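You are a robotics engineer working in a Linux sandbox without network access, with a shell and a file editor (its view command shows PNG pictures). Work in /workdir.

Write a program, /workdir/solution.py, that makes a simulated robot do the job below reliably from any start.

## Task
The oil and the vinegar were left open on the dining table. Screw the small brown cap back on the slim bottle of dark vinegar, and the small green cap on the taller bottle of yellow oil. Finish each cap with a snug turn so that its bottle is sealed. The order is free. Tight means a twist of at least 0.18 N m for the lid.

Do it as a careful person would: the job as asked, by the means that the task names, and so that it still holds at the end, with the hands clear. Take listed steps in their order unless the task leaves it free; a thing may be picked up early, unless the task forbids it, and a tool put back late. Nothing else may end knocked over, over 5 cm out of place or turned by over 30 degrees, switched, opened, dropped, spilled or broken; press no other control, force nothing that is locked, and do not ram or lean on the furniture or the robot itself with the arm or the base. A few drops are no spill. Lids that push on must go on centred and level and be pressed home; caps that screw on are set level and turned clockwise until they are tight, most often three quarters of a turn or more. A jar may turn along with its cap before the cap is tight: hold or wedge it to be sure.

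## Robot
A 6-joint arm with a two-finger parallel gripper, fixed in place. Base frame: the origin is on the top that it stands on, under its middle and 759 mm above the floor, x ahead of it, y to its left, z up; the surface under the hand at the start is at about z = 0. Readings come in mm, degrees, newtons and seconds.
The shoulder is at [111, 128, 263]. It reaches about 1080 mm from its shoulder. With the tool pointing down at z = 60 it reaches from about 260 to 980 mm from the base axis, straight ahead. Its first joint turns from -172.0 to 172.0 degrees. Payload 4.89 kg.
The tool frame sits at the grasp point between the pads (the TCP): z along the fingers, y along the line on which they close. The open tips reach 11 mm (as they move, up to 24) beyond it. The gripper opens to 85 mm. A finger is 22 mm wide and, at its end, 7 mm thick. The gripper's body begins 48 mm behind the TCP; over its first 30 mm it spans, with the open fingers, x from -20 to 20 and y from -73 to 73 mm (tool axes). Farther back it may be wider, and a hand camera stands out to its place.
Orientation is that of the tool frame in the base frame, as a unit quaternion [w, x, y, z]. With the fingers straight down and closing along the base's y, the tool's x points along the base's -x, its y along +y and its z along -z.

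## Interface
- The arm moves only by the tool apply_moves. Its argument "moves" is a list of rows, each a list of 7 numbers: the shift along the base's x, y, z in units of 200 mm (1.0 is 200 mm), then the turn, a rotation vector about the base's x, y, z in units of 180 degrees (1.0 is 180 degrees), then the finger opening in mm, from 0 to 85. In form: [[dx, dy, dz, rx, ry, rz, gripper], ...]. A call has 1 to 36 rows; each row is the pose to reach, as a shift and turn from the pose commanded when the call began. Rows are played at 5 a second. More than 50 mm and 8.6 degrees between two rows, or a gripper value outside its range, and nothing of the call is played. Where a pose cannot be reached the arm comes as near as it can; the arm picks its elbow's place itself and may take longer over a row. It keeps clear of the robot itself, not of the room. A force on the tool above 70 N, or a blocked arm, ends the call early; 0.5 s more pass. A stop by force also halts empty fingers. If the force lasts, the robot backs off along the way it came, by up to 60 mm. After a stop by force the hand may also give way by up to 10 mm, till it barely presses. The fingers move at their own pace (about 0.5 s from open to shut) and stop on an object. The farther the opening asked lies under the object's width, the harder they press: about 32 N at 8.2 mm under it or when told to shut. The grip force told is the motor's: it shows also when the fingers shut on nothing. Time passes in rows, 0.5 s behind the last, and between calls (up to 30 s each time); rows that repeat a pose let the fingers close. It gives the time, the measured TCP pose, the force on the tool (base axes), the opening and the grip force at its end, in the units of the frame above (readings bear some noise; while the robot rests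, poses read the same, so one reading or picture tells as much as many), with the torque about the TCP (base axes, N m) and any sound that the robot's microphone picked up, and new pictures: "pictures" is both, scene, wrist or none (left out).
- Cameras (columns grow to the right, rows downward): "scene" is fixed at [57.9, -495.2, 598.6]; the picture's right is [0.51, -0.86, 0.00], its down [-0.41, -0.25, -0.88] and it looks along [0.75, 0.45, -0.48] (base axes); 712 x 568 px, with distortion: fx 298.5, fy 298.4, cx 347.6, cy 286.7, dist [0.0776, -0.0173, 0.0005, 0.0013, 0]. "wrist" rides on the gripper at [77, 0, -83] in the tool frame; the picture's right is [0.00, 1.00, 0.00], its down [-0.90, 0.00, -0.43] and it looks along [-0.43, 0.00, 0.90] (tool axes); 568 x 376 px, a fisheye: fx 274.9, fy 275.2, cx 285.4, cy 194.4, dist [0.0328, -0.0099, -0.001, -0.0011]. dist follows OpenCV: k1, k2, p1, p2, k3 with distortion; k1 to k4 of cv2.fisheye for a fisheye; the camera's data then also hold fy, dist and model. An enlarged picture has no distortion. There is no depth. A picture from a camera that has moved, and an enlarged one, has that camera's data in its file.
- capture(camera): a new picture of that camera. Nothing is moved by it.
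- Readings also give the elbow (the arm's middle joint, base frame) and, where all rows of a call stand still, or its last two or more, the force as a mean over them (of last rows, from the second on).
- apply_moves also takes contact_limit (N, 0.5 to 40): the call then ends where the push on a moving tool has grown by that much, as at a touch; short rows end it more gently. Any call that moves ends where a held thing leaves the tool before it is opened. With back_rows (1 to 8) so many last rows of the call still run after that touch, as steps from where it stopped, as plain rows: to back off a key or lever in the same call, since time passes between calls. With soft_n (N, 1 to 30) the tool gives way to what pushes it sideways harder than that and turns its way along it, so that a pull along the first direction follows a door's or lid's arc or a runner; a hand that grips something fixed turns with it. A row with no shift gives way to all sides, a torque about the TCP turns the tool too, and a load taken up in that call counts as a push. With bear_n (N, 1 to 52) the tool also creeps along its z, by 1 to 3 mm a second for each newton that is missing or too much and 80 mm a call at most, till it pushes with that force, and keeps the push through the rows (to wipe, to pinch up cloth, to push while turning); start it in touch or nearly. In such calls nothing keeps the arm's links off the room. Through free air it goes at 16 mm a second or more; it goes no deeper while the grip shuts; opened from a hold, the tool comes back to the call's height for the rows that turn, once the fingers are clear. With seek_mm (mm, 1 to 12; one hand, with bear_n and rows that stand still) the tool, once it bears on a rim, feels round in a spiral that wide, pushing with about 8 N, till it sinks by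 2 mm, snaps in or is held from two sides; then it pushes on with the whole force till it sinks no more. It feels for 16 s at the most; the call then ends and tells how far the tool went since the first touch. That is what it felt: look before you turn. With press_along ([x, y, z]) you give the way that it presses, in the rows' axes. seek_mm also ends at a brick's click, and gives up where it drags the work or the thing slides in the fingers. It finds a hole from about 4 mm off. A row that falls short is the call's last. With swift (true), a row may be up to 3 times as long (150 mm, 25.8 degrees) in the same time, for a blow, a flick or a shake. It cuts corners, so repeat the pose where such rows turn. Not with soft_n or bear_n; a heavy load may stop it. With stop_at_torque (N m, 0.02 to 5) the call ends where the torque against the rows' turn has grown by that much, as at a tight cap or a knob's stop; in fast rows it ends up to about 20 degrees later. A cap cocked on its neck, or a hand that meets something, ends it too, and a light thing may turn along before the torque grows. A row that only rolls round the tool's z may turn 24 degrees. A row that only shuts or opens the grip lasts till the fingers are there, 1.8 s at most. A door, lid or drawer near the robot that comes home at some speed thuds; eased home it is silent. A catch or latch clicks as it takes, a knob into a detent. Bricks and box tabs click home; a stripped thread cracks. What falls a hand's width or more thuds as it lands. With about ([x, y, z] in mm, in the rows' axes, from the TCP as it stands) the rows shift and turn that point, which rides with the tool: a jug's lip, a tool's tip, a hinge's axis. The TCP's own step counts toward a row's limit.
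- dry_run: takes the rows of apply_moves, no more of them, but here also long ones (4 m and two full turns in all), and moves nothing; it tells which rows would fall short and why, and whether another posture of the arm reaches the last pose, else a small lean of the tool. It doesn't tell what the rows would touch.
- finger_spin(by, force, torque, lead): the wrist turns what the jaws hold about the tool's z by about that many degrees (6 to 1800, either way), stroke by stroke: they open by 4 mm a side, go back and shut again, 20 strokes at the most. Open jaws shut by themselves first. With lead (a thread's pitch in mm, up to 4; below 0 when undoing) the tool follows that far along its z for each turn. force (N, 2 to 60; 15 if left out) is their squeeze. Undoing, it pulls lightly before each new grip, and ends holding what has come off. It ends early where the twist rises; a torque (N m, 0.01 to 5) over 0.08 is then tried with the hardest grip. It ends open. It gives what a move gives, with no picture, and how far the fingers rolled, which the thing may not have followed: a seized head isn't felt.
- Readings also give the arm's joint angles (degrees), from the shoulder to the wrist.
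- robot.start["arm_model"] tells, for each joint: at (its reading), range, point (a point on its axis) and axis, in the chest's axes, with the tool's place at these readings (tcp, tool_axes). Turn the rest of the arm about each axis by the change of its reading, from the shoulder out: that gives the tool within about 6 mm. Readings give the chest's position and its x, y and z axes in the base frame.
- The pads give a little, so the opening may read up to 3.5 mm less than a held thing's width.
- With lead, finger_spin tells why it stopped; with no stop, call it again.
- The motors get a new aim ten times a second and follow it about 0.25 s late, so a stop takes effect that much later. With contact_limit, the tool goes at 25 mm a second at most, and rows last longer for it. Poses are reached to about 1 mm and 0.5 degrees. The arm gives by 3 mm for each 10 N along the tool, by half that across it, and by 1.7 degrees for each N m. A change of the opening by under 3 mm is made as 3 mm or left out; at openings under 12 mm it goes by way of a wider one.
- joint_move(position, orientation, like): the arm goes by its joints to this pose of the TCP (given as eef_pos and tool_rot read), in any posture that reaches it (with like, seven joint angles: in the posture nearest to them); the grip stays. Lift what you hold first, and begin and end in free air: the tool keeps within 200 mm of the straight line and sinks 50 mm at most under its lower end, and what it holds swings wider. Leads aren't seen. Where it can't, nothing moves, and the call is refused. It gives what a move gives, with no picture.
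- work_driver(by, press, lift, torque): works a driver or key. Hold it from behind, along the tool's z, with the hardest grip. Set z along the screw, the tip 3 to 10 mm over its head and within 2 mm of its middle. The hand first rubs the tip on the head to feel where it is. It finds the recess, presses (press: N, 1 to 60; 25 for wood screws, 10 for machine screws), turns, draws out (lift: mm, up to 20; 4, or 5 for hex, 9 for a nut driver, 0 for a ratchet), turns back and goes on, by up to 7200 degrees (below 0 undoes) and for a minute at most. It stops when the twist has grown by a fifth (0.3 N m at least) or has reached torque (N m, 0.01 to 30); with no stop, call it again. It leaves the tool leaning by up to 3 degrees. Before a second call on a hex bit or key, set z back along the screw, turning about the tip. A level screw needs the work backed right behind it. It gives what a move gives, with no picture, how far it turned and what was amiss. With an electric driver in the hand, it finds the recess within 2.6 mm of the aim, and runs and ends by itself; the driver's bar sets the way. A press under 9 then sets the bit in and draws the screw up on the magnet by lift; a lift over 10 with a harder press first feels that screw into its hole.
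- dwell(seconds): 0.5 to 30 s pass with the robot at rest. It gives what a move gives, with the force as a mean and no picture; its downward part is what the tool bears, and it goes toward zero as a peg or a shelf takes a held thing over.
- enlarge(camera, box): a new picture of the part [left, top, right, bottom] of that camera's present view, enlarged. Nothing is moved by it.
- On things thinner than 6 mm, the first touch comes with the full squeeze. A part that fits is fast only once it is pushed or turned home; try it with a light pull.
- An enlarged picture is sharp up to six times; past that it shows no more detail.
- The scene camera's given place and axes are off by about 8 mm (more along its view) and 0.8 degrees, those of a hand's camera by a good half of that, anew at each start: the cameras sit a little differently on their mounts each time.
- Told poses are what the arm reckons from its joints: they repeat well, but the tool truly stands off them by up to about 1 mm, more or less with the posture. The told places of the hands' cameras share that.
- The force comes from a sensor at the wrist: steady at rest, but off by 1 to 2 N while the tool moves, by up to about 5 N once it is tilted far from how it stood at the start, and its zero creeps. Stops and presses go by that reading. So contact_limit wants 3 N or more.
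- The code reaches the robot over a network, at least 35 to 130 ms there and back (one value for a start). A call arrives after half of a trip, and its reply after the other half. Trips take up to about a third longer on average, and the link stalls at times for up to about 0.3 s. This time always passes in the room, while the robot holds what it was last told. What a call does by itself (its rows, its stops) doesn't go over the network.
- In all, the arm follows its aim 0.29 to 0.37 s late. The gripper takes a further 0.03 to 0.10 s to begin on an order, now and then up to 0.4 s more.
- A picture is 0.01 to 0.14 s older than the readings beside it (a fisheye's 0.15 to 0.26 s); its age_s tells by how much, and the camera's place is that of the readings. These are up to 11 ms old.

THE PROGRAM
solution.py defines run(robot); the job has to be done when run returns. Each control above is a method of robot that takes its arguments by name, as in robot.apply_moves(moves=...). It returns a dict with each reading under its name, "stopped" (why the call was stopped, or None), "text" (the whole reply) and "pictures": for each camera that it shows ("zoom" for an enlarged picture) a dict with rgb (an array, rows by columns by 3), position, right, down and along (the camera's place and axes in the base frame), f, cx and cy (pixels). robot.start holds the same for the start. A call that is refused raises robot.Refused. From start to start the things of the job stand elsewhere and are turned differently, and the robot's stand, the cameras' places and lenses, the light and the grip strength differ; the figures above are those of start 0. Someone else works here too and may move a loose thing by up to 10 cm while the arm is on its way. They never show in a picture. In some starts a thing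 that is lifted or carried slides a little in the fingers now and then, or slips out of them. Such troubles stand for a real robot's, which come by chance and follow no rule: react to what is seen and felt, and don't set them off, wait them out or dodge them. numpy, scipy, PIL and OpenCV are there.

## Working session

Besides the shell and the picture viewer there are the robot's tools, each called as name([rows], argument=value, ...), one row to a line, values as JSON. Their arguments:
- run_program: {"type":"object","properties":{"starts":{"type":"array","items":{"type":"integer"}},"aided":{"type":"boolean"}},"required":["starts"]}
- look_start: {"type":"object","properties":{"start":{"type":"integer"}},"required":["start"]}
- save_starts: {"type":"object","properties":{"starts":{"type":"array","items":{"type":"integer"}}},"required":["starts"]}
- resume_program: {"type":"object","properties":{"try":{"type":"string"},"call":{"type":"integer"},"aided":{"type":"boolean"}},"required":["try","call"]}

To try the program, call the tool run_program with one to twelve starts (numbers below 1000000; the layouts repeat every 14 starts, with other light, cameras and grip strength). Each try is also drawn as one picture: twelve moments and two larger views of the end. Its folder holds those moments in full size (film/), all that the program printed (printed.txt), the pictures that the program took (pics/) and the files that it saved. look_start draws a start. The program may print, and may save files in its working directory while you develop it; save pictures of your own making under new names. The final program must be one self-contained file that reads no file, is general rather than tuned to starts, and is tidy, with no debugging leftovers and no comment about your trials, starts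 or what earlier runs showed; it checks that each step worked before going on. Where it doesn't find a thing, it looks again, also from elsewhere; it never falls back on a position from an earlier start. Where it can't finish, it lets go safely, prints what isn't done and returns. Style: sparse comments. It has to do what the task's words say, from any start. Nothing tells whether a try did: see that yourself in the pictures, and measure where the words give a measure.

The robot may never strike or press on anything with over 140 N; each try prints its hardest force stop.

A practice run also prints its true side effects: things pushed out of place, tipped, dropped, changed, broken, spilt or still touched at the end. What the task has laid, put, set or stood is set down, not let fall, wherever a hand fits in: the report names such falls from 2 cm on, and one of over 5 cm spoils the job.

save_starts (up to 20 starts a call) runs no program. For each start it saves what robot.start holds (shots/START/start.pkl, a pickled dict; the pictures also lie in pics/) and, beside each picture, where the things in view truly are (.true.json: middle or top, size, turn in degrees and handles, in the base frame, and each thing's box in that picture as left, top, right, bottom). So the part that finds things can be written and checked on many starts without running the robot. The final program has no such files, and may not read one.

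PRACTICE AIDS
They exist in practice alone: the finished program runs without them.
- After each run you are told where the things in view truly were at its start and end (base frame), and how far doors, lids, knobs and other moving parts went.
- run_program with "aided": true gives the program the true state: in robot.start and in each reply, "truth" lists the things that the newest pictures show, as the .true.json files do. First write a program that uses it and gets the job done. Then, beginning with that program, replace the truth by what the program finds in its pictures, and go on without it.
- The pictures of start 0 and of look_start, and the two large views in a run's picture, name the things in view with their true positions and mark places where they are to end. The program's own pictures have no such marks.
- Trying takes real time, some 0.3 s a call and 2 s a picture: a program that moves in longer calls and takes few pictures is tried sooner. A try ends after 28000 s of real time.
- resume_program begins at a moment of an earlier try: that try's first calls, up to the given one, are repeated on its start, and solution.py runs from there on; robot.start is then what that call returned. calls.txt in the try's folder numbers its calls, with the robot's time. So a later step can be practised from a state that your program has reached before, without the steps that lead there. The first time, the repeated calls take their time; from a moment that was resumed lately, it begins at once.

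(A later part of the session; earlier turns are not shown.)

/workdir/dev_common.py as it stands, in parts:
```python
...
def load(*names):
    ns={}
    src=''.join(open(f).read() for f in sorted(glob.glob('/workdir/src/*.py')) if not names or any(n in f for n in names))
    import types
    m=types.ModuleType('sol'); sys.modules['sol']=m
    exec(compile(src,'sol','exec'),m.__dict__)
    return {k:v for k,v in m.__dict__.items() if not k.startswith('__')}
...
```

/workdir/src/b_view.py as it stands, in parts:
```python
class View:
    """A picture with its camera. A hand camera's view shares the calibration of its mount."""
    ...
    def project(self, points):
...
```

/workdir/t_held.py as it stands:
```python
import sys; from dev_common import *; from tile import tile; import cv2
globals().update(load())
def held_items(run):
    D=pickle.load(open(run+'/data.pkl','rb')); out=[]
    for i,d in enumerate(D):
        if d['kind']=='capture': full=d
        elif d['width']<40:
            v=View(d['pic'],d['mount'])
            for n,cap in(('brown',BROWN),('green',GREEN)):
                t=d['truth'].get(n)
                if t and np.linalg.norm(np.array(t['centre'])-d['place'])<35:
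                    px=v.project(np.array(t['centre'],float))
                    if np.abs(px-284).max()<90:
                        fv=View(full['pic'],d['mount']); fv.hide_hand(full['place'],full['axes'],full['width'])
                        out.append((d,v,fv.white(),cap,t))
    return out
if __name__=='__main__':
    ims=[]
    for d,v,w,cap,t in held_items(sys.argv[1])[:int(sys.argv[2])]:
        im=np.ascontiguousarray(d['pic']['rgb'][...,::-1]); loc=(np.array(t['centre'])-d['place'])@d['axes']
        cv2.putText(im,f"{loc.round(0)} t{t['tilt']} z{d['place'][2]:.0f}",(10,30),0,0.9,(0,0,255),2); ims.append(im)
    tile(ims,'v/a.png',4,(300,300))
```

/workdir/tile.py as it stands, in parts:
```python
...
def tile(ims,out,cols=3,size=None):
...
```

run_program(starts=[50,51,53,54,55,56,57,58], aided=true)

```text
start 50: the program ran to its end; ended at 75 s after 57 calls; force stops 0; side effects: none; picture: runs/024_start50/film.png
truly, at the start (base frame, mm): condiment bottle middle [701.0, -189.0, 117.0], turned -151.0 degrees; vegetable oil bottle middle [929.0, -53.0, 137.0], turned 93.0 degrees; persimmon middle [339.0, -7.0, 30.0], turned -131.0 degrees; feijoa middle [378.0, 60.0, 21.0], turned 90.0 degrees; pomegranate middle [300.0, 60.0, 44.0], turned -160.0 degrees
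truly, at the end (base frame, mm): condiment bottle middle [701.0, -189.0, 117.0], turned -151.0 degrees; vegetable oil bottle middle [929.0, -53.0, 137.0], turned 93.0 degrees
truly, parts that move: thursday evening lid turns from 0 (shut) to 85 (open) degrees: -0 at the start, -0 to -0 on the way, -0 at the end; friday evening lid turns from 0 (shut) to 85 (open) degrees: -0 at the start, -0 to -0 on the way, -0 at the end; wednesday evening lid turns from 0 (shut) to 85 (open) degrees: -0 at the start, -0 to -0 on the way, -0 at the end; saturday evening lid turns from 0 (shut) to 85 (open) degrees: -0 at the start, -0 to -0 on the way, -0 at the end; tuesday evening lid turns from 0 (shut) to 85 (open) degrees: -0 at the start, -0 to -0 on the way, -0 at the end; sunday evening lid turns from 0 (shut) to 85 (open) degrees: -0 at the start, -0 to -0 on the way, -0 at the end
MOVED brown [742.0, -360.0, 317.0] [796.0, -287.0, 9.0] 180 46.6
brown way7/10 [796.0, -287.0, 9.0] tilt 180 gaps [136, 269] found 2.0

start 51: the program ran to its end; ended at 120 s after 93 calls; force stops 0; side effects: vinegar bottle/cap was dropped, not set down; cooking oil bottle/cap was dropped, not set down; picture: runs/024_start51/film.png
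truly, at the start (base frame, mm): condiment bottle middle [163.0, 859.0, 117.0], turned 80.0 degrees; vegetable oil bottle middle [191.0, 673.0, 137.0], turned -30.0 degrees; persimmon middle [-78.0, 389.0, 31.0], turned -90.0 degrees; sunday morning lid middle [-143.0, 704.0, 19.0], turned to -0.0 degrees (shut 0.0, open 85.0); sunday evening lid middle [-96.0, 704.0, 19.0], turned to -0.0 degrees (shut 0.0, open 85.0)
truly, at the end (base frame, mm): condiment bottle middle [163.0, 859.0, 117.0], turned 80.0 degrees; vegetable oil bottle middle [191.0, 673.0, 137.0], turned -30.0 degrees
truly, parts that move: sunday morning lid turns from 0 (shut) to 85 (open) degrees: -0 at the start, -0 to -0 on the way, -0 at the end; sunday evening lid turns from 0 (shut) to 85 (open) degrees: -0 at the start, -0 to -0 on the way, -0 at the end; tuesday evening lid turns from 0 (shut) to 85 (open) degrees: -0 at the start, -0 to -0 on the way, -0 at the end; wednesday evening lid turns from 0 (shut) to 85 (open) degrees: -0 at the start, -0 to -0 on the way, -0 at the end; monday evening lid turns from 0 (shut) to 85 (open) degrees: -0 at the start, -0 to -0 on the way, -0 at the end; thursday evening lid turns from 0 (shut) to 85 (open) degrees: -0 at the start, -0 to -0 on the way, -0 at the end; friday evening lid turns from 0 (shut) to 85 (open) degrees: -0 at the start, -0 to -0 on the way, -0 at the end; saturday evening lid turns from 0 (shut) to 85 (open) degrees: -0 at the start, -0 to -0 on the way, -0 at the end
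MOVED brown [366.0, 803.0, 316.0] [345.0, 753.0, 9.0] 0 43.4
brown way6/7 [345.0, 753.0, 9.0] tilt 0 gaps [210, 173] found 2.0
MOVED green [236.0, 488.0, 316.0] [261.0, 493.0, 9.0] 180 90.5
green way3/6 [261.0, 493.0, 9.0] tilt 180 gaps [378, 193] found 2.0

start 53: the program ran to its end; ended at 274 s after 204 calls; force stops 0; side effects: cooking oil bottle/cap was dropped, not set down; vinegar bottle/cap was dropped, not set down; picture: runs/024_start53/film.png
truly, at the start (base frame, mm): condiment bottle middle [109.0, 885.0, 117.0], turned -122.0 degrees; vegetable oil bottle middle [60.0, 780.0, 137.0], turned 171.0 degrees
truly, at the end (base frame, mm): condiment bottle middle [109.0, 885.0, 117.0], turned -122.0 degrees; vegetable oil bottle middle [60.0, 780.0, 137.0], turned 171.0 degrees
truly, parts that move: monday evening lid turns from 0 (shut) to 85 (open) degrees: -0 at the start, -0 to -0 on the way, -0 at the end; tuesday evening lid turns from 0 (shut) to 85 (open) degrees: -0 at the start, -0 to -0 on the way, -0 at the end; wednesday evening lid turns from 0 (shut) to 85 (open) degrees: -0 at the start, -0 to -0 on the way, -0 at the end; thursday evening lid turns from 0 (shut) to 85 (open) degrees: -0 at the start, -0 to -0 on the way, -0 at the end; friday evening lid turns from 0 (shut) to 85 (open) degrees: -0 at the start, -0 to -0 on the way, -0 at the end; saturday evening lid turns from 0 (shut) to 85 (open) degrees: -0 at the start, -0 to -0 on the way, -0 at the end; monday morning lid turns from 0 (shut) to 85 (open) degrees: -0 at the start, -0 to -0 on the way, -0 at the end; tuesday morning lid turns from 0 (shut) to 85 (open) degrees: -0 at the start, -0 to -0 on the way, -0 at the end
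MOVED brown [352.0, 797.0, 316.0] [161.0, 872.0, 9.0] 0 49.2
brown way7/8 [161.0, 872.0, 9.0] tilt 0 gaps [53, 136] found 4.0
MOVED green [206.0, 546.0, 315.0] [106.0, 730.0, 9.0] 0 97.7
green way6/9 [106.0, 730.0, 9.0] tilt 0 gaps [155, 67] found 2.0
pick failed brown stopped in row 5: the force on the tool changed by as much as was asked; the commanded pose now lies on the row's line, as far along as the tool got [161.0, 872.0, 9.0] 0
pick failed green there is no way down to the table [106.0, 730.0, 9.0] 0
pick failed brown there is no way down to the table [161.0, 872.0, 9.0] 0
pick failed green there is no way down to the table [106.0, 730.0, 9.0] 0

start 54: the program ran to its end; ended at 225 s after 165 calls; force stops 0; side effects: vinegar bottle/cap was dropped, not set down; cooking oil bottle/cap was dropped, not set down; picture: runs/024_start54/film.png
truly, at the start (base frame, mm): condiment bottle middle [169.0, 780.0, 117.0], turned -68.0 degrees; vegetable oil bottle middle [47.0, 867.0, 137.0], turned -111.0 degrees
truly, at the end (base frame, mm): condiment bottle middle [169.0, 780.0, 117.0], turned -68.0 degrees; vegetable oil bottle middle [47.0, 867.0, 137.0], turned -111.0 degrees
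truly, parts that move: friday evening lid turns from 0 (shut) to 85 (open) degrees: -0 at the start, -0 to -0 on the way, -0 at the end; thursday evening lid turns from 0 (shut) to 85 (open) degrees: -0 at the start, -0 to -0 on the way, -0 at the end; saturday evening lid turns from 0 (shut) to 85 (open) degrees: -0 at the start, -0 to -0 on the way, -0 at the end; wednesday evening lid turns from 0 (shut) to 85 (open) degrees: -0 at the start, -0 to -0 on the way, -0 at the end; sunday evening lid turns from 0 (shut) to 85 (open) degrees: -0 at the start, -0 to -0 on the way, -0 at the end; tuesday evening lid turns from 0 (shut) to 85 (open) degrees: -0 at the start, -0 to -0 on the way, -0 at the end; monday evening lid turns from 0 (shut) to 85 (open) degrees: -0 at the start, -0 to -0 on the way, -0 at the end; friday morning lid turns from 0 (shut) to 85 (open) degrees: -0 at the start, -0 to -0 on the way, -0 at the end
MOVED brown [357.0, 807.0, 317.0] [234.0, 791.0, 9.0] 0 44.3
brown way4/6 [234.0, 791.0, 9.0] tilt 0 gaps [65, 201] found 1.0
MOVED green [207.0, 547.0, 316.0] [135.0, 738.0, 9.0] 0 90.9
green way7/11 [135.0, 738.0, 9.0] tilt 0 gaps [54, 156] found 1.0
MOVED brown [172.0, 776.0, 317.0] [293.0, 620.0, 14.0] 23 145.5
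brown high [296.0, 617.0, 9.0] tilt 0 gaps [206, 352] found 2.0
MOVED green [59.0, 862.0, 356.0] [232.0, 851.0, 18.0] 90 193.8
green high [232.0, 851.0, 18.0] tilt 90 gaps [94, 185] found 4.0

start 55: the program ran to its end; ended at 318 s after 266 calls; force stops 0; side effects: vinegar bottle/cap was dropped, not set down; cooking oil bottle/cap was dropped, not set down; picture: runs/024_start55/film.png
truly, at the start (base frame, mm): condiment bottle middle [242.0, -624.0, 117.0], turned 7.0 degrees; vegetable oil bottle middle [683.0, -600.0, 137.0], turned -26.0 degrees
truly, at the end (base frame, mm): condiment bottle middle [242.0, -624.0, 117.0], turned 7.0 degrees; vegetable oil bottle middle [683.0, -600.0, 137.0], turned -26.0 degrees
truly, parts that move: sunday evening lid turns from 0 (shut) to 85 (open) degrees: -0 at the start, -0 to -0 on the way, -0 at the end; saturday evening lid turns from 0 (shut) to 85 (open) degrees: -0 at the start, -0 to -0 on the way, -0 at the end; friday evening lid turns from 0 (shut) to 85 (open) degrees: -0 at the start, -0 to -0 on the way, -0 at the end; sunday morning lid turns from 0 (shut) to 85 (open) degrees: -0 at the start, -0 to -0 on the way, -0 at the end; thursday evening lid turns from 0 (shut) to 85 (open) degrees: -0 at the start, -0 to -0 on the way, -0 at the end; monday evening lid turns from 0 (shut) to 85 (open) degrees: -0 at the start, -0 to -0 on the way, -0 at the end; wednesday evening lid turns from 0 (shut) to 85 (open) degrees: -0 at the start, -0 to -0 on the way, -0 at the end; tuesday evening lid turns from 0 (shut) to 85 (open) degrees: -0 at the start, -0 to -0 on the way, -0 at the end
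MOVED brown [359.0, -563.0, 315.0] [288.0, -603.0, 9.0] 0 46.6
brown way3/4 [288.0, -603.0, 9.0] tilt 0 gaps [50, 395] found 2.0
MOVED green [309.0, -321.0, 316.0] [497.0, -481.0, 9.0] 0 94.3
green way8/14 [497.0, -481.0, 9.0] tilt 0 gaps [292, 220] found 0.0
pick failed brown there is no way down to the table [288.0, -603.0, 9.0] 0
MOVED green [686.0, -602.0, 356.0] [874.0, -641.0, 9.0] 0 168.9
green high [874.0, -641.0, 9.0] tilt 0 gaps [632, 195] found 866.0
pick failed brown there is no way down to the table [288.0, -603.0, 9.0] 0
pick failed green the green cap is not where it was seen [874.0, -641.0, 9.0] 0

start 56: the program ran to its end; ended at 348 s after 272 calls; force stops 0; side effects: cooking oil bottle/cap was dropped, not set down; vinegar bottle/cap was dropped, not set down; picture: runs/024_start56/film.png
truly, at the start (base frame, mm): condiment bottle middle [520.0, -518.0, 117.0], turned -106.0 degrees; vegetable oil bottle middle [662.0, -642.0, 137.0], turned 160.0 degrees
truly, at the end (base frame, mm): condiment bottle middle [520.0, -518.0, 117.0], turned -106.0 degrees; vegetable oil bottle middle [662.0, -642.0, 137.0], turned 160.0 degrees
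truly, parts that move: friday evening lid turns from 0 (shut) to 85 (open) degrees: -0 at the start, -0 to -0 on the way, -0 at the end; thursday evening lid turns from 0 (shut) to 85 (open) degrees: -0 at the start, -0 to -0 on the way, -0 at the end; saturday evening lid turns from 0 (shut) to 85 (open) degrees: -0 at the start, -0 to -0 on the way, -0 at the end; wednesday evening lid turns from 0 (shut) to 85 (open) degrees: -0 at the start, -0 to -0 on the way, -0 at the end; friday morning lid turns from 0 (shut) to 85 (open) degrees: -0 at the start, -0 to -0 on the way, -0 at the end; thursday morning lid turns from 0 (shut) to 85 (open) degrees: -0 at the start, -0 to -0 on the way, -0 at the end; sunday evening lid turns from 0 (shut) to 85 (open) degrees: -0 at the start, -0 to -0 on the way, -0 at the end; saturday morning lid turns from 0 (shut) to 85 (open) degrees: -0 at the start, -0 to -0 on the way, -0 at the end
MOVED brown [440.0, -643.0, 315.0] [492.0, -564.0, 9.0] 0 48.9
brown way7/10 [492.0, -564.0, 9.0] tilt 0 gaps [53, 187] found 4.0
MOVED green [367.0, -303.0, 316.0] [616.0, -583.0, 9.0] 0 116.7
green way11/13 [616.0, -583.0, 9.0] tilt 0 gaps [115, 74] found 1.0
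pick failed brown the brown cap is not where it was seen [492.0, -564.0, 9.0] 0
pick failed green there is no way down to the table [616.0, -583.0, 9.0] 0
MOVED brown [520.0, -517.0, 292.0] [497.0, -398.0, 9.0] 0 292.6
brown hover [497.0, -398.0, 9.0] tilt 0 gaps [122, 294] found 2.0
pick failed green there is no way down to the table [616.0, -583.0, 9.0] 0

start 57: the program ran to its end; ended at 161 s after 129 calls; force stops 0; side effects: cooking oil bottle/cap was dropped, not set down; vinegar bottle/cap was dropped, not set down; picture: runs/024_start57/film.png
truly, at the start (base frame, mm): condiment bottle middle [337.0, 744.0, 117.0], turned 153.0 degrees; vegetable oil bottle middle [-19.0, 764.0, 137.0], turned 128.0 degrees
truly, at the end (base frame, mm): condiment bottle middle [337.0, 744.0, 117.0], turned 153.0 degrees; vegetable oil bottle middle [-19.0, 764.0, 137.0], turned 128.0 degrees
truly, parts that move: sunday evening lid turns from 0 (shut) to 85 (open) degrees: -0 at the start, -0 to -0 on the way, -0 at the end; saturday evening lid turns from 0 (shut) to 85 (open) degrees: -0 at the start, -0 to -0 on the way, -0 at the end; friday evening lid turns from 0 (shut) to 85 (open) degrees: -0 at the start, -0 to -0 on the way, -0 at the end; sunday morning lid turns from 0 (shut) to 85 (open) degrees: -0 at the start, -0 to -0 on the way, -0 at the end; thursday evening lid turns from 0 (shut) to 85 (open) degrees: -0 at the start, -0 to -0 on the way, -0 at the end; wednesday evening lid turns from 0 (shut) to 85 (open) degrees: -0 at the start, -0 to -0 on the way, -0 at the end
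MOVED brown [197.0, 738.0, 316.0] [288.0, 730.0, 13.0] 16 42.0
brown way4/5 [287.0, 727.0, 9.0] tilt 0 gaps [52, 308] found 3.0
MOVED green [64.0, 595.0, 315.0] [29.0, 675.0, 9.0] 0 86.8
green way3/6 [29.0, 675.0, 9.0] tilt 0 gaps [315, 101] found 1.0
brown high [337.0, 739.0, 318.0] tilt ? gaps [5, 356] found 171.0

start 58: the program ran to its end; ended at 297 s after 221 calls; force stops 0; side effects: cooking oil bottle/cap was dropped, not set down; vinegar bottle/cap was dropped, not set down; picture: runs/024_start58/film.png
truly, at the start (base frame, mm): condiment bottle middle [640.0, -96.0, 117.0], turned 118.0 degrees; vegetable oil bottle middle [854.0, -62.0, 137.0], turned 90.0 degrees
truly, at the end (base frame, mm): condiment bottle middle [640.0, -96.0, 117.0], turned 118.0 degrees; vegetable oil bottle middle [854.0, -62.0, 137.0], turned 90.0 degrees
truly, parts that move: sunday evening lid turns from 0 (shut) to 85 (open) degrees: -0 at the start, -0 to -0 on the way, -0 at the end; saturday evening lid turns from 0 (shut) to 85 (open) degrees: -0 at the start, -0 to -0 on the way, -0 at the end; friday evening lid turns from 0 (shut) to 85 (open) degrees: -0 at the start, -0 to -0 on the way, -0 at the end; sunday morning lid turns from 0 (shut) to 85 (open) degrees: -0 at the start, -0 to -0 on the way, -0 at the end; thursday evening lid turns from 0 (shut) to 85 (open) degrees: -0 at the start, -0 to -0 on the way, -0 at the end; saturday morning lid turns from 0 (shut) to 85 (open) degrees: -0 at the start, -0 to -0 on the way, -0 at the end; friday morning lid turns from 0 (shut) to 85 (open) degrees: -0 at the start, -0 to -0 on the way, -0 at the end; wednesday evening lid turns from 0 (shut) to 85 (open) degrees: -0 at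 the start, -0 to -0 on the way, -0 at the end
MOVED brown [808.0, -354.0, 315.0] [740.0, -213.0, 9.0] 0 44.3
brown way5/10 [740.0, -213.0, 9.0] tilt 0 gaps [153, 189] found 1.0
MOVED green [543.0, -216.0, 318.0] [711.0, -143.0, 9.0] 0 90.2
green way6/11 [711.0, -143.0, 9.0] tilt 0 gaps [85, 164] found 2.0
MOVED brown [640.0, -98.0, 316.0] [639.0, -226.0, 9.0] 0 142.9
brown high [639.0, -226.0, 9.0] tilt 0 gaps [130, 270] found 1.0
green high [795.0, -208.0, 9.0] tilt 0 gaps [191, 157] found 1.0
brown hover [638.0, -101.0, 236.0] tilt 29 gaps [5, 219] found 220.0
```

```bash
cd /workdir
for s in 50 51 53 54 55 56 58; do echo $s $(grep -c . runs/024_start$s/calls.txt) $(tail -9 runs/024_start$s/calls.txt | tr '\n' ';'); done
python - <<'EOF'
from t_held import *
ims=[]
for s,n in((50,'brown'),(51,'green'),(54,'green'),(56,'brown')):
    D=pickle.load(open(f'runs/024_start{s}/data.pkl','rb'))
    if s==56:
        c=np.array([492,-564,9.]); 
        for d in D:
            if d['kind']=='enlarge' and np.abs(View(d['pic'],d['mount']).project(c)-284).max()<90 and d['place'][2]<200: ims.append(d['pic']['rgb'][...,::-1].copy())
        continue
    c=np.array(D[-1]['truth'][n]['centre'],float)
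    for d in [d for d in D if d['kind']=='capture'][-4:]:
        x,y=View(d['pic'],d['mount']).project(c).astype(int)
        if 20<x<548 and 20<y<356: ims.append(d['pic']['rgb'][y-20:y+20,x-20:x+20,::-1].copy())
tile(ims,'v/a.png',7,(170,170))
EOF
```

```text
50 57 49 62.7 s apply_moves;50 62.8 s capture;51 62.9 s dry_run;52 66.4 s apply_moves;53 67.3 s apply_moves;54 67.4 s capture;55 73.6 s apply_moves;56 74.7 s apply_moves;57 74.7 s capture;
51 93 85 106.4 s apply_moves;86 106.5 s capture;87 106.6 s dry_run;88 110.1 s apply_moves;89 110.9 s apply_moves;90 111.0 s capture;91 117.3 s apply_moves;92 120.2 s apply_moves;93 120.3 s capture;
53 204 196 259.9 s apply_moves;197 260.1 s capture;198 260.3 s dry_run;199 263.8 s apply_moves;200 264.8 s apply_moves;201 264.9 s capture;202 271.2 s apply_moves;203 274.2 s apply_moves;204 274.3 s capture;
54 165 157 210.7 s apply_moves;158 210.8 s capture;159 210.9 s dry_run;160 214.4 s apply_moves;161 215.4 s apply_moves;162 215.4 s capture;163 221.7 s apply_moves;164 224.6 s apply_moves;165 224.7 s capture;
55 266 258 302.3 s apply_moves;259 302.4 s capture;260 302.5 s dry_run;261 305.1 s apply_moves;262 306.0 s apply_moves;263 306.1 s capture;264 313.6 s apply_moves;265 318.2 s apply_moves;266 318.2 s capture;
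56 272 264 334.4 s apply_moves;265 334.5 s capture;266 334.7 s dry_run;267 338.2 s apply_moves;268 339.2 s apply_moves;269 339.3 s capture;270 345.4 s apply_moves;271 347.5 s apply_moves;272 347.6 s capture;
58 221 213 281.1 s apply_moves;214 281.1 s capture;215 281.3 s dry_run;216 283.8 s apply_moves;217 284.8 s apply_moves;218 284.9 s capture;219 292.6 s apply_moves;220 296.7 s apply_moves;221 296.8 s capture;
```

View /workdir/v/a.png

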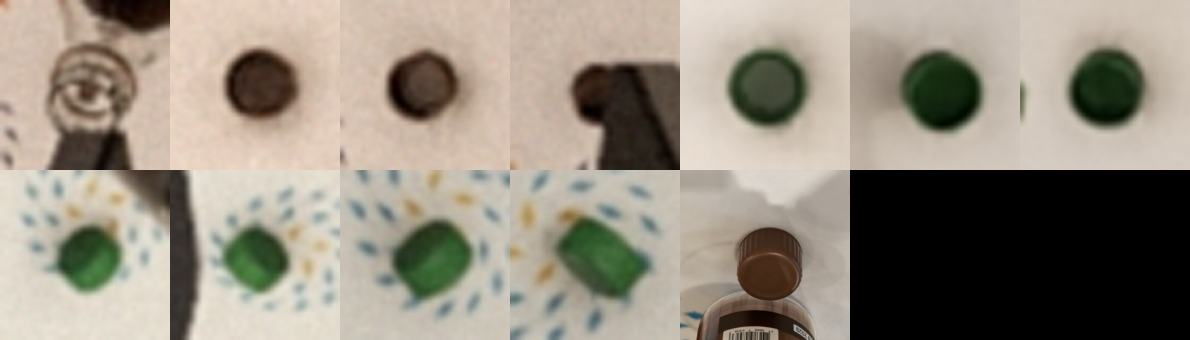

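```bash
cd /workdir && ls && wc -l src/*.py
```

```text
__pycache__
build.py
cache15.pkl
cmp.sh
dev_common.py
dev_data.py
dev_run.py
exp_collect.py
exp_drop.py
exp_pipe.py
held.pkl
kin.py
last.sh
lib0.py
mounts.pkl
pics
res.sh
runs
shots
solution.py
src
src_old1
start0
t_cal.py
t_cap.py
t_cap2.py
t_col.py
t_dir.py
t_find.py
t_fit.py
t_fit2.py
t_held.py
t_kin.py
t_neck0.py
t_plan.py
t_prof.py
t_stay.py
t_zoom.py
tile.py
use_dev.sh
v
   62 src/a_head.py
  101 src/b_view.py
  200 src/c_arm.py
   50 src/d_calib.py
  198 src/e_find.py
   81 src/f_plan.py
  137 src/g_eyes.py
  252 src/h_job.py
 1081 total
```

```bash
cd /workdir && cat src/a_head.py src/b_view.py src/c_arm.py src/d_calib.py
```

```text
"""Screws the brown cap on the vinegar bottle and the green cap on the oil bottle.

Lengths are in mm and angles in degrees, in the base frame unless said otherwise.
"""
from dataclasses import dataclass
from itertools import combinations

import cv2
import numpy as np
from scipy import ndimage
from scipy.optimize import least_squares
from scipy.spatial.transform import Rotation

UP = np.array([0.0, 0.0, 1.0])
SAFE_Z = 335.0  # height of the TCP at which a held cap passes over both bottles
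HOLD = 27.5  # height of the TCP over the lower edge of a held cap
HOVER = 50.0  # gap between a held cap and the neck while both are measured


class Failed(Exception):
    """A step did not work."""


def unit(v):
    return v / np.linalg.norm(v, axis=-1, keepdims=True)


def wrap(angle):
    return (angle + 180.0) % 360.0 - 180.0


def heading(angle):
    return np.array([np.cos(np.radians(angle)), np.sin(np.radians(angle)), 0.0])


def bearing(v):
    return np.degrees(np.arctan2(v[1], v[0]))


def at(xy, z):
    return np.array([xy[0], xy[1], z], float)


def turn(vector):
    return Rotation.from_rotvec(vector, degrees=True).as_matrix()


def turn_vector(matrix):
    return Rotation.from_matrix(matrix).as_rotvec(degrees=True)


def tilt(axis):
    """The angle between an axis and the vertical."""
    return np.degrees(np.arccos(min(1.0, abs(axis[2]))))


def tool_axes(yaw, lean=0.0):
    """Fingers down with the camera towards yaw; a positive lean lowers the camera's side."""
    out = heading(yaw)
    side = np.cross(out, UP)
    return np.column_stack([out, side, -UP]) @ turn([0.0, -lean, 0.0])


class View:
    """A picture with its camera. A hand camera's view shares the calibration of its mount."""

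    def __init__(self, picture, mount=None):
        self.rgb = picture["rgb"].astype(np.float32)
        self.told_place = np.array(picture["position"], float)
        told = np.column_stack([picture[key] for key in ("right", "down", "along")])
        self.told_axes = Rotation.from_matrix(told).as_matrix()
        self.focal = np.array([picture["f"], picture.get("fy", picture["f"])])
        self.centre = np.array([picture["cx"], picture["cy"]]) - 0.5
        self.model = picture.get("model")
        self.dist = picture.get("dist")
        self.mount = np.zeros(6) if mount is None else mount
        self.usable = np.ones(self.rgb.shape[:2], np.float32)

    @property
    def place(self):
        return self.told_place + self.told_axes @ self.mount[:3]

    @property
    def axes(self):
        return self.told_axes @ turn(self.mount[3:])

    def project(self, points):
        local = (points - self.place) @ self.axes
        depth = np.maximum(local[..., 2:], 1e-3)
        flat = local[..., :2] / depth
        r2 = np.maximum((flat ** 2).sum(-1, keepdims=True), 1e-12)
        if self.model == "fisheye":
            angle = np.arctan(np.sqrt(r2))
            flat = flat * angle * np.polyval([*self.dist[::-1], 1], angle ** 2) / np.sqrt(r2)
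        elif self.model == "radial":
            k1, k2, p1, p2, k3 = self.dist
            r2 = np.minimum(r2, 3.0)
            x, y = flat[..., :1], flat[..., 1:]
            flat = flat * np.polyval([k3, k2, k1, 1], r2) + np.concatenate(
                [2 * p1 * x * y + p2 * (r2 + 2 * x * x), p1 * (r2 + 2 * y * y) + 2 * p2 * x * y], -1)
        return flat * self.focal + self.centre

    def rays(self, pixels):
        """Directions of a hand camera's pixels."""
        flat = (pixels - self.centre) / self.focal
        if self.model == "fisheye":
            bent = angle = np.maximum(np.linalg.norm(flat, axis=-1, keepdims=True), 1e-9)
            for _ in range(5):
                angle = bent / np.polyval([*self.dist[::-1], 1], angle ** 2)
            flat = flat * np.tan(np.minimum(angle, 1.5)) / bent
        return unit(np.concatenate([flat, np.ones_like(flat[..., :1])], -1)) @ self.axes.T

    def ground(self, pixels, z=0.0):
        rays = self.rays(pixels)
        return self.place + rays * (z - self.place[2]) / rays[..., 2:]

    def sample(self, image, points):
        """Values of an image of this view at points in space; zero outside of it."""
        pixels = self.project(points)
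        count = pixels[..., 0].size
        grid = np.full((count // 1024 + 1, 1024, 2), -9.0, np.float32)
        grid.reshape(-1, 2)[:count] = np.clip(pixels.reshape(-1, 2), -9, 9999)
        values = cv2.remap(image, grid, None, cv2.INTER_LINEAR)
        return values.reshape(-1, *image.shape[2:])[:count].reshape(points.shape[:-1] + image.shape[2:])

    def sees(self, points):
        return self.sample(self.usable, points) > 0.99

    def hide_hand(self, place, axes, opening):
        """Marks the fingers and the lens's dark corners as unusable."""
        rows, columns = np.indices(self.usable.shape)
        rays = self.rays(np.dstack([columns, rows]))
        free = rays @ self.axes[:, 2] > np.cos(np.radians(57))
        eye, rays = (self.place - place) @ axes, rays @ axes
        for x in (15.0, 0.0, -15.0):
            hit = eye + rays * (x - eye[0]) / np.minimum(rays[..., :1], -1e-6)
            y, z = np.abs(hit[..., 1]), hit[..., 2]
            tips = 32.0 if opening < 80 else 20.0
            free &= ~((z < tips) & (y < 85) & ((y > opening / 2 - 9) | (z < -30)))
        self.usable = free.astype(np.float32)

    def cloth(self):
        bright, dim = self.rgb.max(-1), self.rgb.min(-1)
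        return (bright > 110) & (dim > 0.7 * bright)

    def white(self):
        """The tablecloth's colour in this picture."""
        pixels = self.rgb[self.cloth() & (self.usable > 0)]
        if len(pixels) < 500:
            return np.full(3, 200.0, np.float32)
        return np.median(pixels[pixels[:, 1] >= np.median(pixels[:, 1])], axis=0)


def table_direction(views, arm):
    """The azimuth in which the tablecloth runs farthest from the robot's stand."""
    azimuths = np.arange(-150.0, 151.0, 3.0)
    points = np.array([[arm.around(a, r, 0.0) for r in range(350, 1201, 15)] for a in azimuths])
    seen = sum(view.sees(points).astype(float) for view in views)
    white = sum(view.sample(view.cloth().astype(np.float32), points) * view.sees(points) for view in views)
    share = ndimage.uniform_filter((white + 0.04) / (seen + 0.1), (3, 9))
    run = (share * np.minimum.accumulate(np.minimum(share, 0.5), axis=1))[:, 12:].mean(1)
    return azimuths[np.argmax(ndimage.gaussian_filter1d(run, 5, mode="constant"))]


class Arm:
    """Moves the tool and knows where the links of the arm are."""

    UPPER, FORE, WRIST, HAND = 425.0, 392.0, 100.0, 242.0
    ELBOW_OFFSET, WRIST_OFFSET = 7.0, 134.0
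    ROLL_LIMIT = 168.0
    # Spheres (x, y, z, radius) in the tool frame: body, wrist flange and camera.
    BODY = np.array([[0, 0, -z, 44] for z in range(100, 261, 20)]
                    + [[0, y, -z, 25] for y in (-25, 0, 25) for z in (60, 80)]
                    + [[45, 0, -105, 22], [65, 0, -100, 24], [82, 0, -95, 27]], float)

    def __init__(self, robot):
        self.robot = robot
        self.state = robot.start
        self.opening = 85.0
        self.hub = np.add(robot.start["chest position"], robot.start["arm_model"]["point"][0])

    @property
    def place(self):
        return np.array(self.state["eef_pos"], float)

    @property
    def axes(self):
        return Rotation.from_quat(np.roll(self.state["tool_rot"], -1)).as_matrix()

    @property
    def pose(self):
        return self.place, self.axes

    @property
    def torque(self):
        """The torque against a clockwise turn, as the sensor reads it."""
        return self.state["moment"][2]

    def around(self, azimuth, radius, z):
        return at(self.hub + radius * heading(azimuth), z)

    def polar(self, place):
        offset = np.asarray(place)[:2] - self.hub[:2]
        return bearing(offset), np.linalg.norm(offset)

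    def facing(self, place):
        """The first joint's angle with the wrist above this place."""
        azimuth, radius = self.polar(place)
        return azimuth - np.degrees(np.arcsin(min(1.0, self.WRIST_OFFSET / radius)))

    def yaw_for(self, place, roll):
        return self.facing(place) + 180.0 - roll

    def posture(self, place, axes):
        """Spare reach, roll of the last joint, and the elbow and three wrist points."""
        wrist3 = place - self.HAND * axes[:, 2]
        out = heading(self.facing(wrist3))
        side = np.cross(UP, out)
        along = unit(np.cross(axes[:, 2], side))
        wrist2 = wrist3 - self.WRIST * along
        wrist1 = wrist2 - (self.WRIST_OFFSET - self.ELBOW_OFFSET) * side
        root = self.hub + self.ELBOW_OFFSET * side
        span = np.linalg.norm(wrist1 - root)
        ahead = (wrist1 - root) / span
        foot = (span ** 2 + self.UPPER ** 2 - self.FORE ** 2) / (2 * span)
        rise = np.sqrt(max(self.UPPER ** 2 - foot ** 2, 0.0))
        elbow = root + foot * ahead + rise * np.cross(ahead, side)
        roll = np.degrees(np.arctan2(along @ axes[:, 1], -along @ axes[:, 0]))
        spare = min(self.UPPER + self.FORE - span, span - 200.0)
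        return spare, roll, (elbow, wrist1, wrist2, wrist3)

    def spheres(self, place, axes, opening):
        elbow, wrist1, wrist2, wrist3 = self.posture(place, axes)[2]
        side, along = unit(wrist2 - wrist1), unit(wrist3 - wrist2)
        links = np.vstack([np.linspace(elbow, wrist1, 14),
                           np.linspace(wrist1 - 20 * side, wrist2, 7),
                           np.linspace(wrist2 - 20 * along, wrist3, 6)])
        half = opening / 2
        fingers = [[0, s * y, z, r] for s in (-1, 1) for y, z, r in (
            (half + 3, 12, 12), (half + 6, -5, 13), (half + 12, -25, 16),
            (half / 2 + 30, -48, 19), (52, -68, 21))]
        hand = np.vstack([self.BODY, fingers])
        return (np.vstack([links, place + hand[:, :3] @ axes.T]),
                np.concatenate([np.full(len(links), 45.0), hand[:, 3]]))

    def rows(self, poses, origin):
        """The rows that lead through these poses from the pose origin."""
        rows, last = [], np.zeros(3)
        for place, axes in poses:
            vector = turn_vector(axes @ origin[1].T)
            if np.linalg.norm(vector - last) > 180:
                vector -= 360 * unit(vector)
            rows.append([*map(float, (place - origin[0]) / 200), *map(float, vector / 180), float(self.opening)])
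            last = vector
        return rows

    def play(self, rows, **options):
        """Plays rows and tells whether they ran to their end."""
        self.state = self.robot.apply_moves(moves=rows, **options)
        return not self.state["stopped"] and "out of reach" not in self.state["text"]

    def stand(self, rows=2, **options):
        return self.play([[0.0] * 6 + [float(self.opening)]] * rows, **options)

    def grip(self, opening):
        self.opening = opening
        self.stand(3)
        return self.state["width"]

    def way(self, start, goal, swing=False, step=35.0):
        """Poses along a line, or an arc around the base; the last joint stays inside its range."""
        (place0, axes0), (place1, axes1) = start, goal
        (azimuth0, radius0), (azimuth1, radius1) = self.polar(place0), self.polar(place1)
        guess = self.facing(place1) - self.facing(place0) - self.posture(*goal)[1] + self.posture(*start)[1]
        yawed = guess + wrap(bearing(axes1[:, 1]) - bearing(axes0[:, 1]) - guess)
        rest = turn_vector(turn(-yawed * UP) @ axes1 @ axes0.T)
        length = np.linalg.norm(place1 - place0)
        if swing:
            length = np.linalg.norm([np.radians(azimuth1 - azimuth0) * max(radius0, radius1),
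                                     radius1 - radius0, place1[2] - place0[2]])
        count = int(max(length / step, (abs(yawed) + np.linalg.norm(rest)) / 7.5)) + 1
        poses = []
        for t in np.arange(1, count + 1) / count:
            place = place0 + t * (place1 - place0)
            if swing:
                place = self.around(azimuth0 + t * (azimuth1 - azimuth0), radius0 + t * (radius1 - radius0), place[2])
            poses.append((place, turn(t * yawed * UP) @ turn(t * rest) @ axes0))
        return poses

    def follow(self, poses, **options):
        origin = self.pose
        for first in range(0, len(poses), 20):
            part = poses[first:first + 20]
            if not self.play(self.rows(part + part[-1:] * (first + 20 >= len(poses)), origin), **options):
                return False
            origin = part[-1]
        return True

    def move(self, place, axes=None, step=35.0, **options):
        goal = np.asarray(place, float), self.axes if axes is None else axes
        return self.follow(self.way(self.pose, goal, step=step), **options)

    def settle(self, place, axes):
        """Moves to a pose and takes out what is left of the error."""
        for _ in range(3):
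            self.must(self.move(place, axes))
            if np.linalg.norm(self.place - place) < 0.6 and np.linalg.norm(turn_vector(axes @ self.axes.T)) < 0.5:
                break

    def can_follow(self, poses):
        if min(self.posture(*pose)[0] for pose in poses) < 2:
            return False
        few = poses[::-1][::len(poses) // 34 + 1][::-1]
        try:
            return "would fall short" not in self.robot.dry_run(moves=self.rows(few, self.pose))["text"]
        except self.robot.Refused:
            return False

    def rise(self):
        """Lifts the hand over the bottles; at the end of its reach it draws in as well."""
        if self.place[2] < SAFE_Z - 3:
            azimuth, radius = self.polar(self.place)
            while self.posture(self.around(azimuth, radius, SAFE_Z), self.axes)[0] < 5 and radius > 600:
                radius -= 5
            self.must(self.move(self.around(azimuth, radius, SAFE_Z)))

    def route(self, goal, onward=()):
        """A way above the bottles to a pose, round the camera's mast if need be, or None."""
        for detour in (None, (760, 430), (620, 350), (450, 560), (330, 450)):
            stops = [self.pose, goal]
            if detour:
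                corners = [self.around(self.polar(end[0])[0], *detour) for end in stops]
                roll = np.clip(self.posture(*goal)[1], -150, 150)
                stops[1:1] = [(corner, tool_axes(self.yaw_for(corner, roll))) for corner in corners]
            poses = [pose for leg in zip(stops, stops[1:]) for pose in self.way(*leg, swing=True)]
            if self.can_follow(poses + list(onward)):
                return poses
        return None

    def travel(self, place, axes):
        self.rise()
        poses = self.route((place, axes))
        if not poses:
            raise Failed("the arm found no way")
        self.must(self.follow(poses))

    def must(self, done):
        if not done:
            raise Failed(self.state["stopped"] or "the arm fell short of a pose")

    def press(self, force, rows=4):
        """Bears down with the held cap and gives way sideways, so that the bottle stands flat."""
        self.stand(rows, bear_n=force, soft_n=1, press_along=[0, 0, -1])

    def twist(self, angle, force, torque):
        """Turns clockwise about the vertical while bearing down. Gives the angle and whether the torque rose."""
        count = int(abs(angle) / 6.5) + 1
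        rows = [[0, 0, 0, 0, 0, float(-angle * k / count / 180), 0] for k in [*range(1, count + 1), count]]
        before = bearing(self.axes[:, 1])
        done = self.play(rows, bear_n=force, soft_n=1, press_along=[0, 0, -1], stop_at_torque=float(torque))
        rose = "torque" in (self.state["stopped"] or "")
        self.must(done or rose)
        return wrap(before - bearing(self.axes[:, 1])), rose

def plane(centre, half, step, z):
    """A square grid of points, with x along its columns."""
    ticks = np.arange(-half, half + step / 2, step)
    x, y = np.meshgrid(centre[0] + ticks, centre[1] + ticks)
    return np.dstack([x, y, np.full_like(x, z)])


def vertex(before, middle, after):
    return 0.5 * (before - after) / min(before - 2 * middle + after, -1e-9)


def peak(score):
    """Column, row and height of the highest point, to a fraction of a cell."""
    inner = score[1:-1, 1:-1]
    row, column = np.add(np.unravel_index(np.argmax(inner), inner.shape), 1)
    shift = np.clip([vertex(*score[row, column - 1:column + 2]), vertex(*score[row - 1:row + 2, column])], -1, 1)
    return np.array([column, row]) + shift, score[row, column]


def cloth_matches(first, second, step=2.0, size=15, reach=10):
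    """Pixels of two views that show the same spots of the tablecloth's print."""
    middle = (first.place + second.place) / 2
    grid = plane(middle, 1.1 * min(first.place[2], second.place[2]) + 100, step, 0.0)
    images = [cv2.GaussianBlur(np.log(v.sample(v.rgb.min(-1), grid) + 40), (0, 0), 1.0) for v in (first, second)]
    good = first.sees(grid) & second.sees(grid)
    good = ndimage.minimum_filter(good, 2 * (size + reach) + 3, mode="constant")
    for view in (first, second):
        good &= cv2.blur(view.sample(view.cloth().astype(np.float32), grid), (2 * size, 2 * size)) > 0.6
    corners = cv2.goodFeaturesToTrack(images[0], 60, 0.03, size, mask=good.astype(np.uint8), blockSize=size)
    pairs = []
    for x, y in [] if corners is None else corners[:, 0].astype(int):
        wide = size + reach
        score = cv2.matchTemplate(images[1][y - wide:y + wide + 1, x - wide:x + wide + 1],
                                  images[0][y - size:y + size + 1, x - size:x + size + 1], cv2.TM_CCOEFF_NORMED)
        found, height = peak(score)
        if height > 0.88:
            pairs.append([first.project(grid[y, x]), second.project(grid[y, x] + at((found - reach) * step, 0))])
    return np.array(pairs).reshape(-1, 2, 2)


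def calibrate(mount, matches):
    """Sets the hand camera's offset on its mount so that all views agree about the tablecloth."""
    def misfit(values):
        mount[:] = values
        gaps = [(a.ground(pixels[:, 0]) - b.ground(pixels[:, 1]))[:, :2].ravel() for a, b, pixels in matches]
        return np.concatenate([*gaps, values[:3] / 5.0, values[3:] / 0.5])

    mount[:] = least_squares(misfit, mount.copy(), loss="cauchy", f_scale=0.7, diff_step=None).x
```

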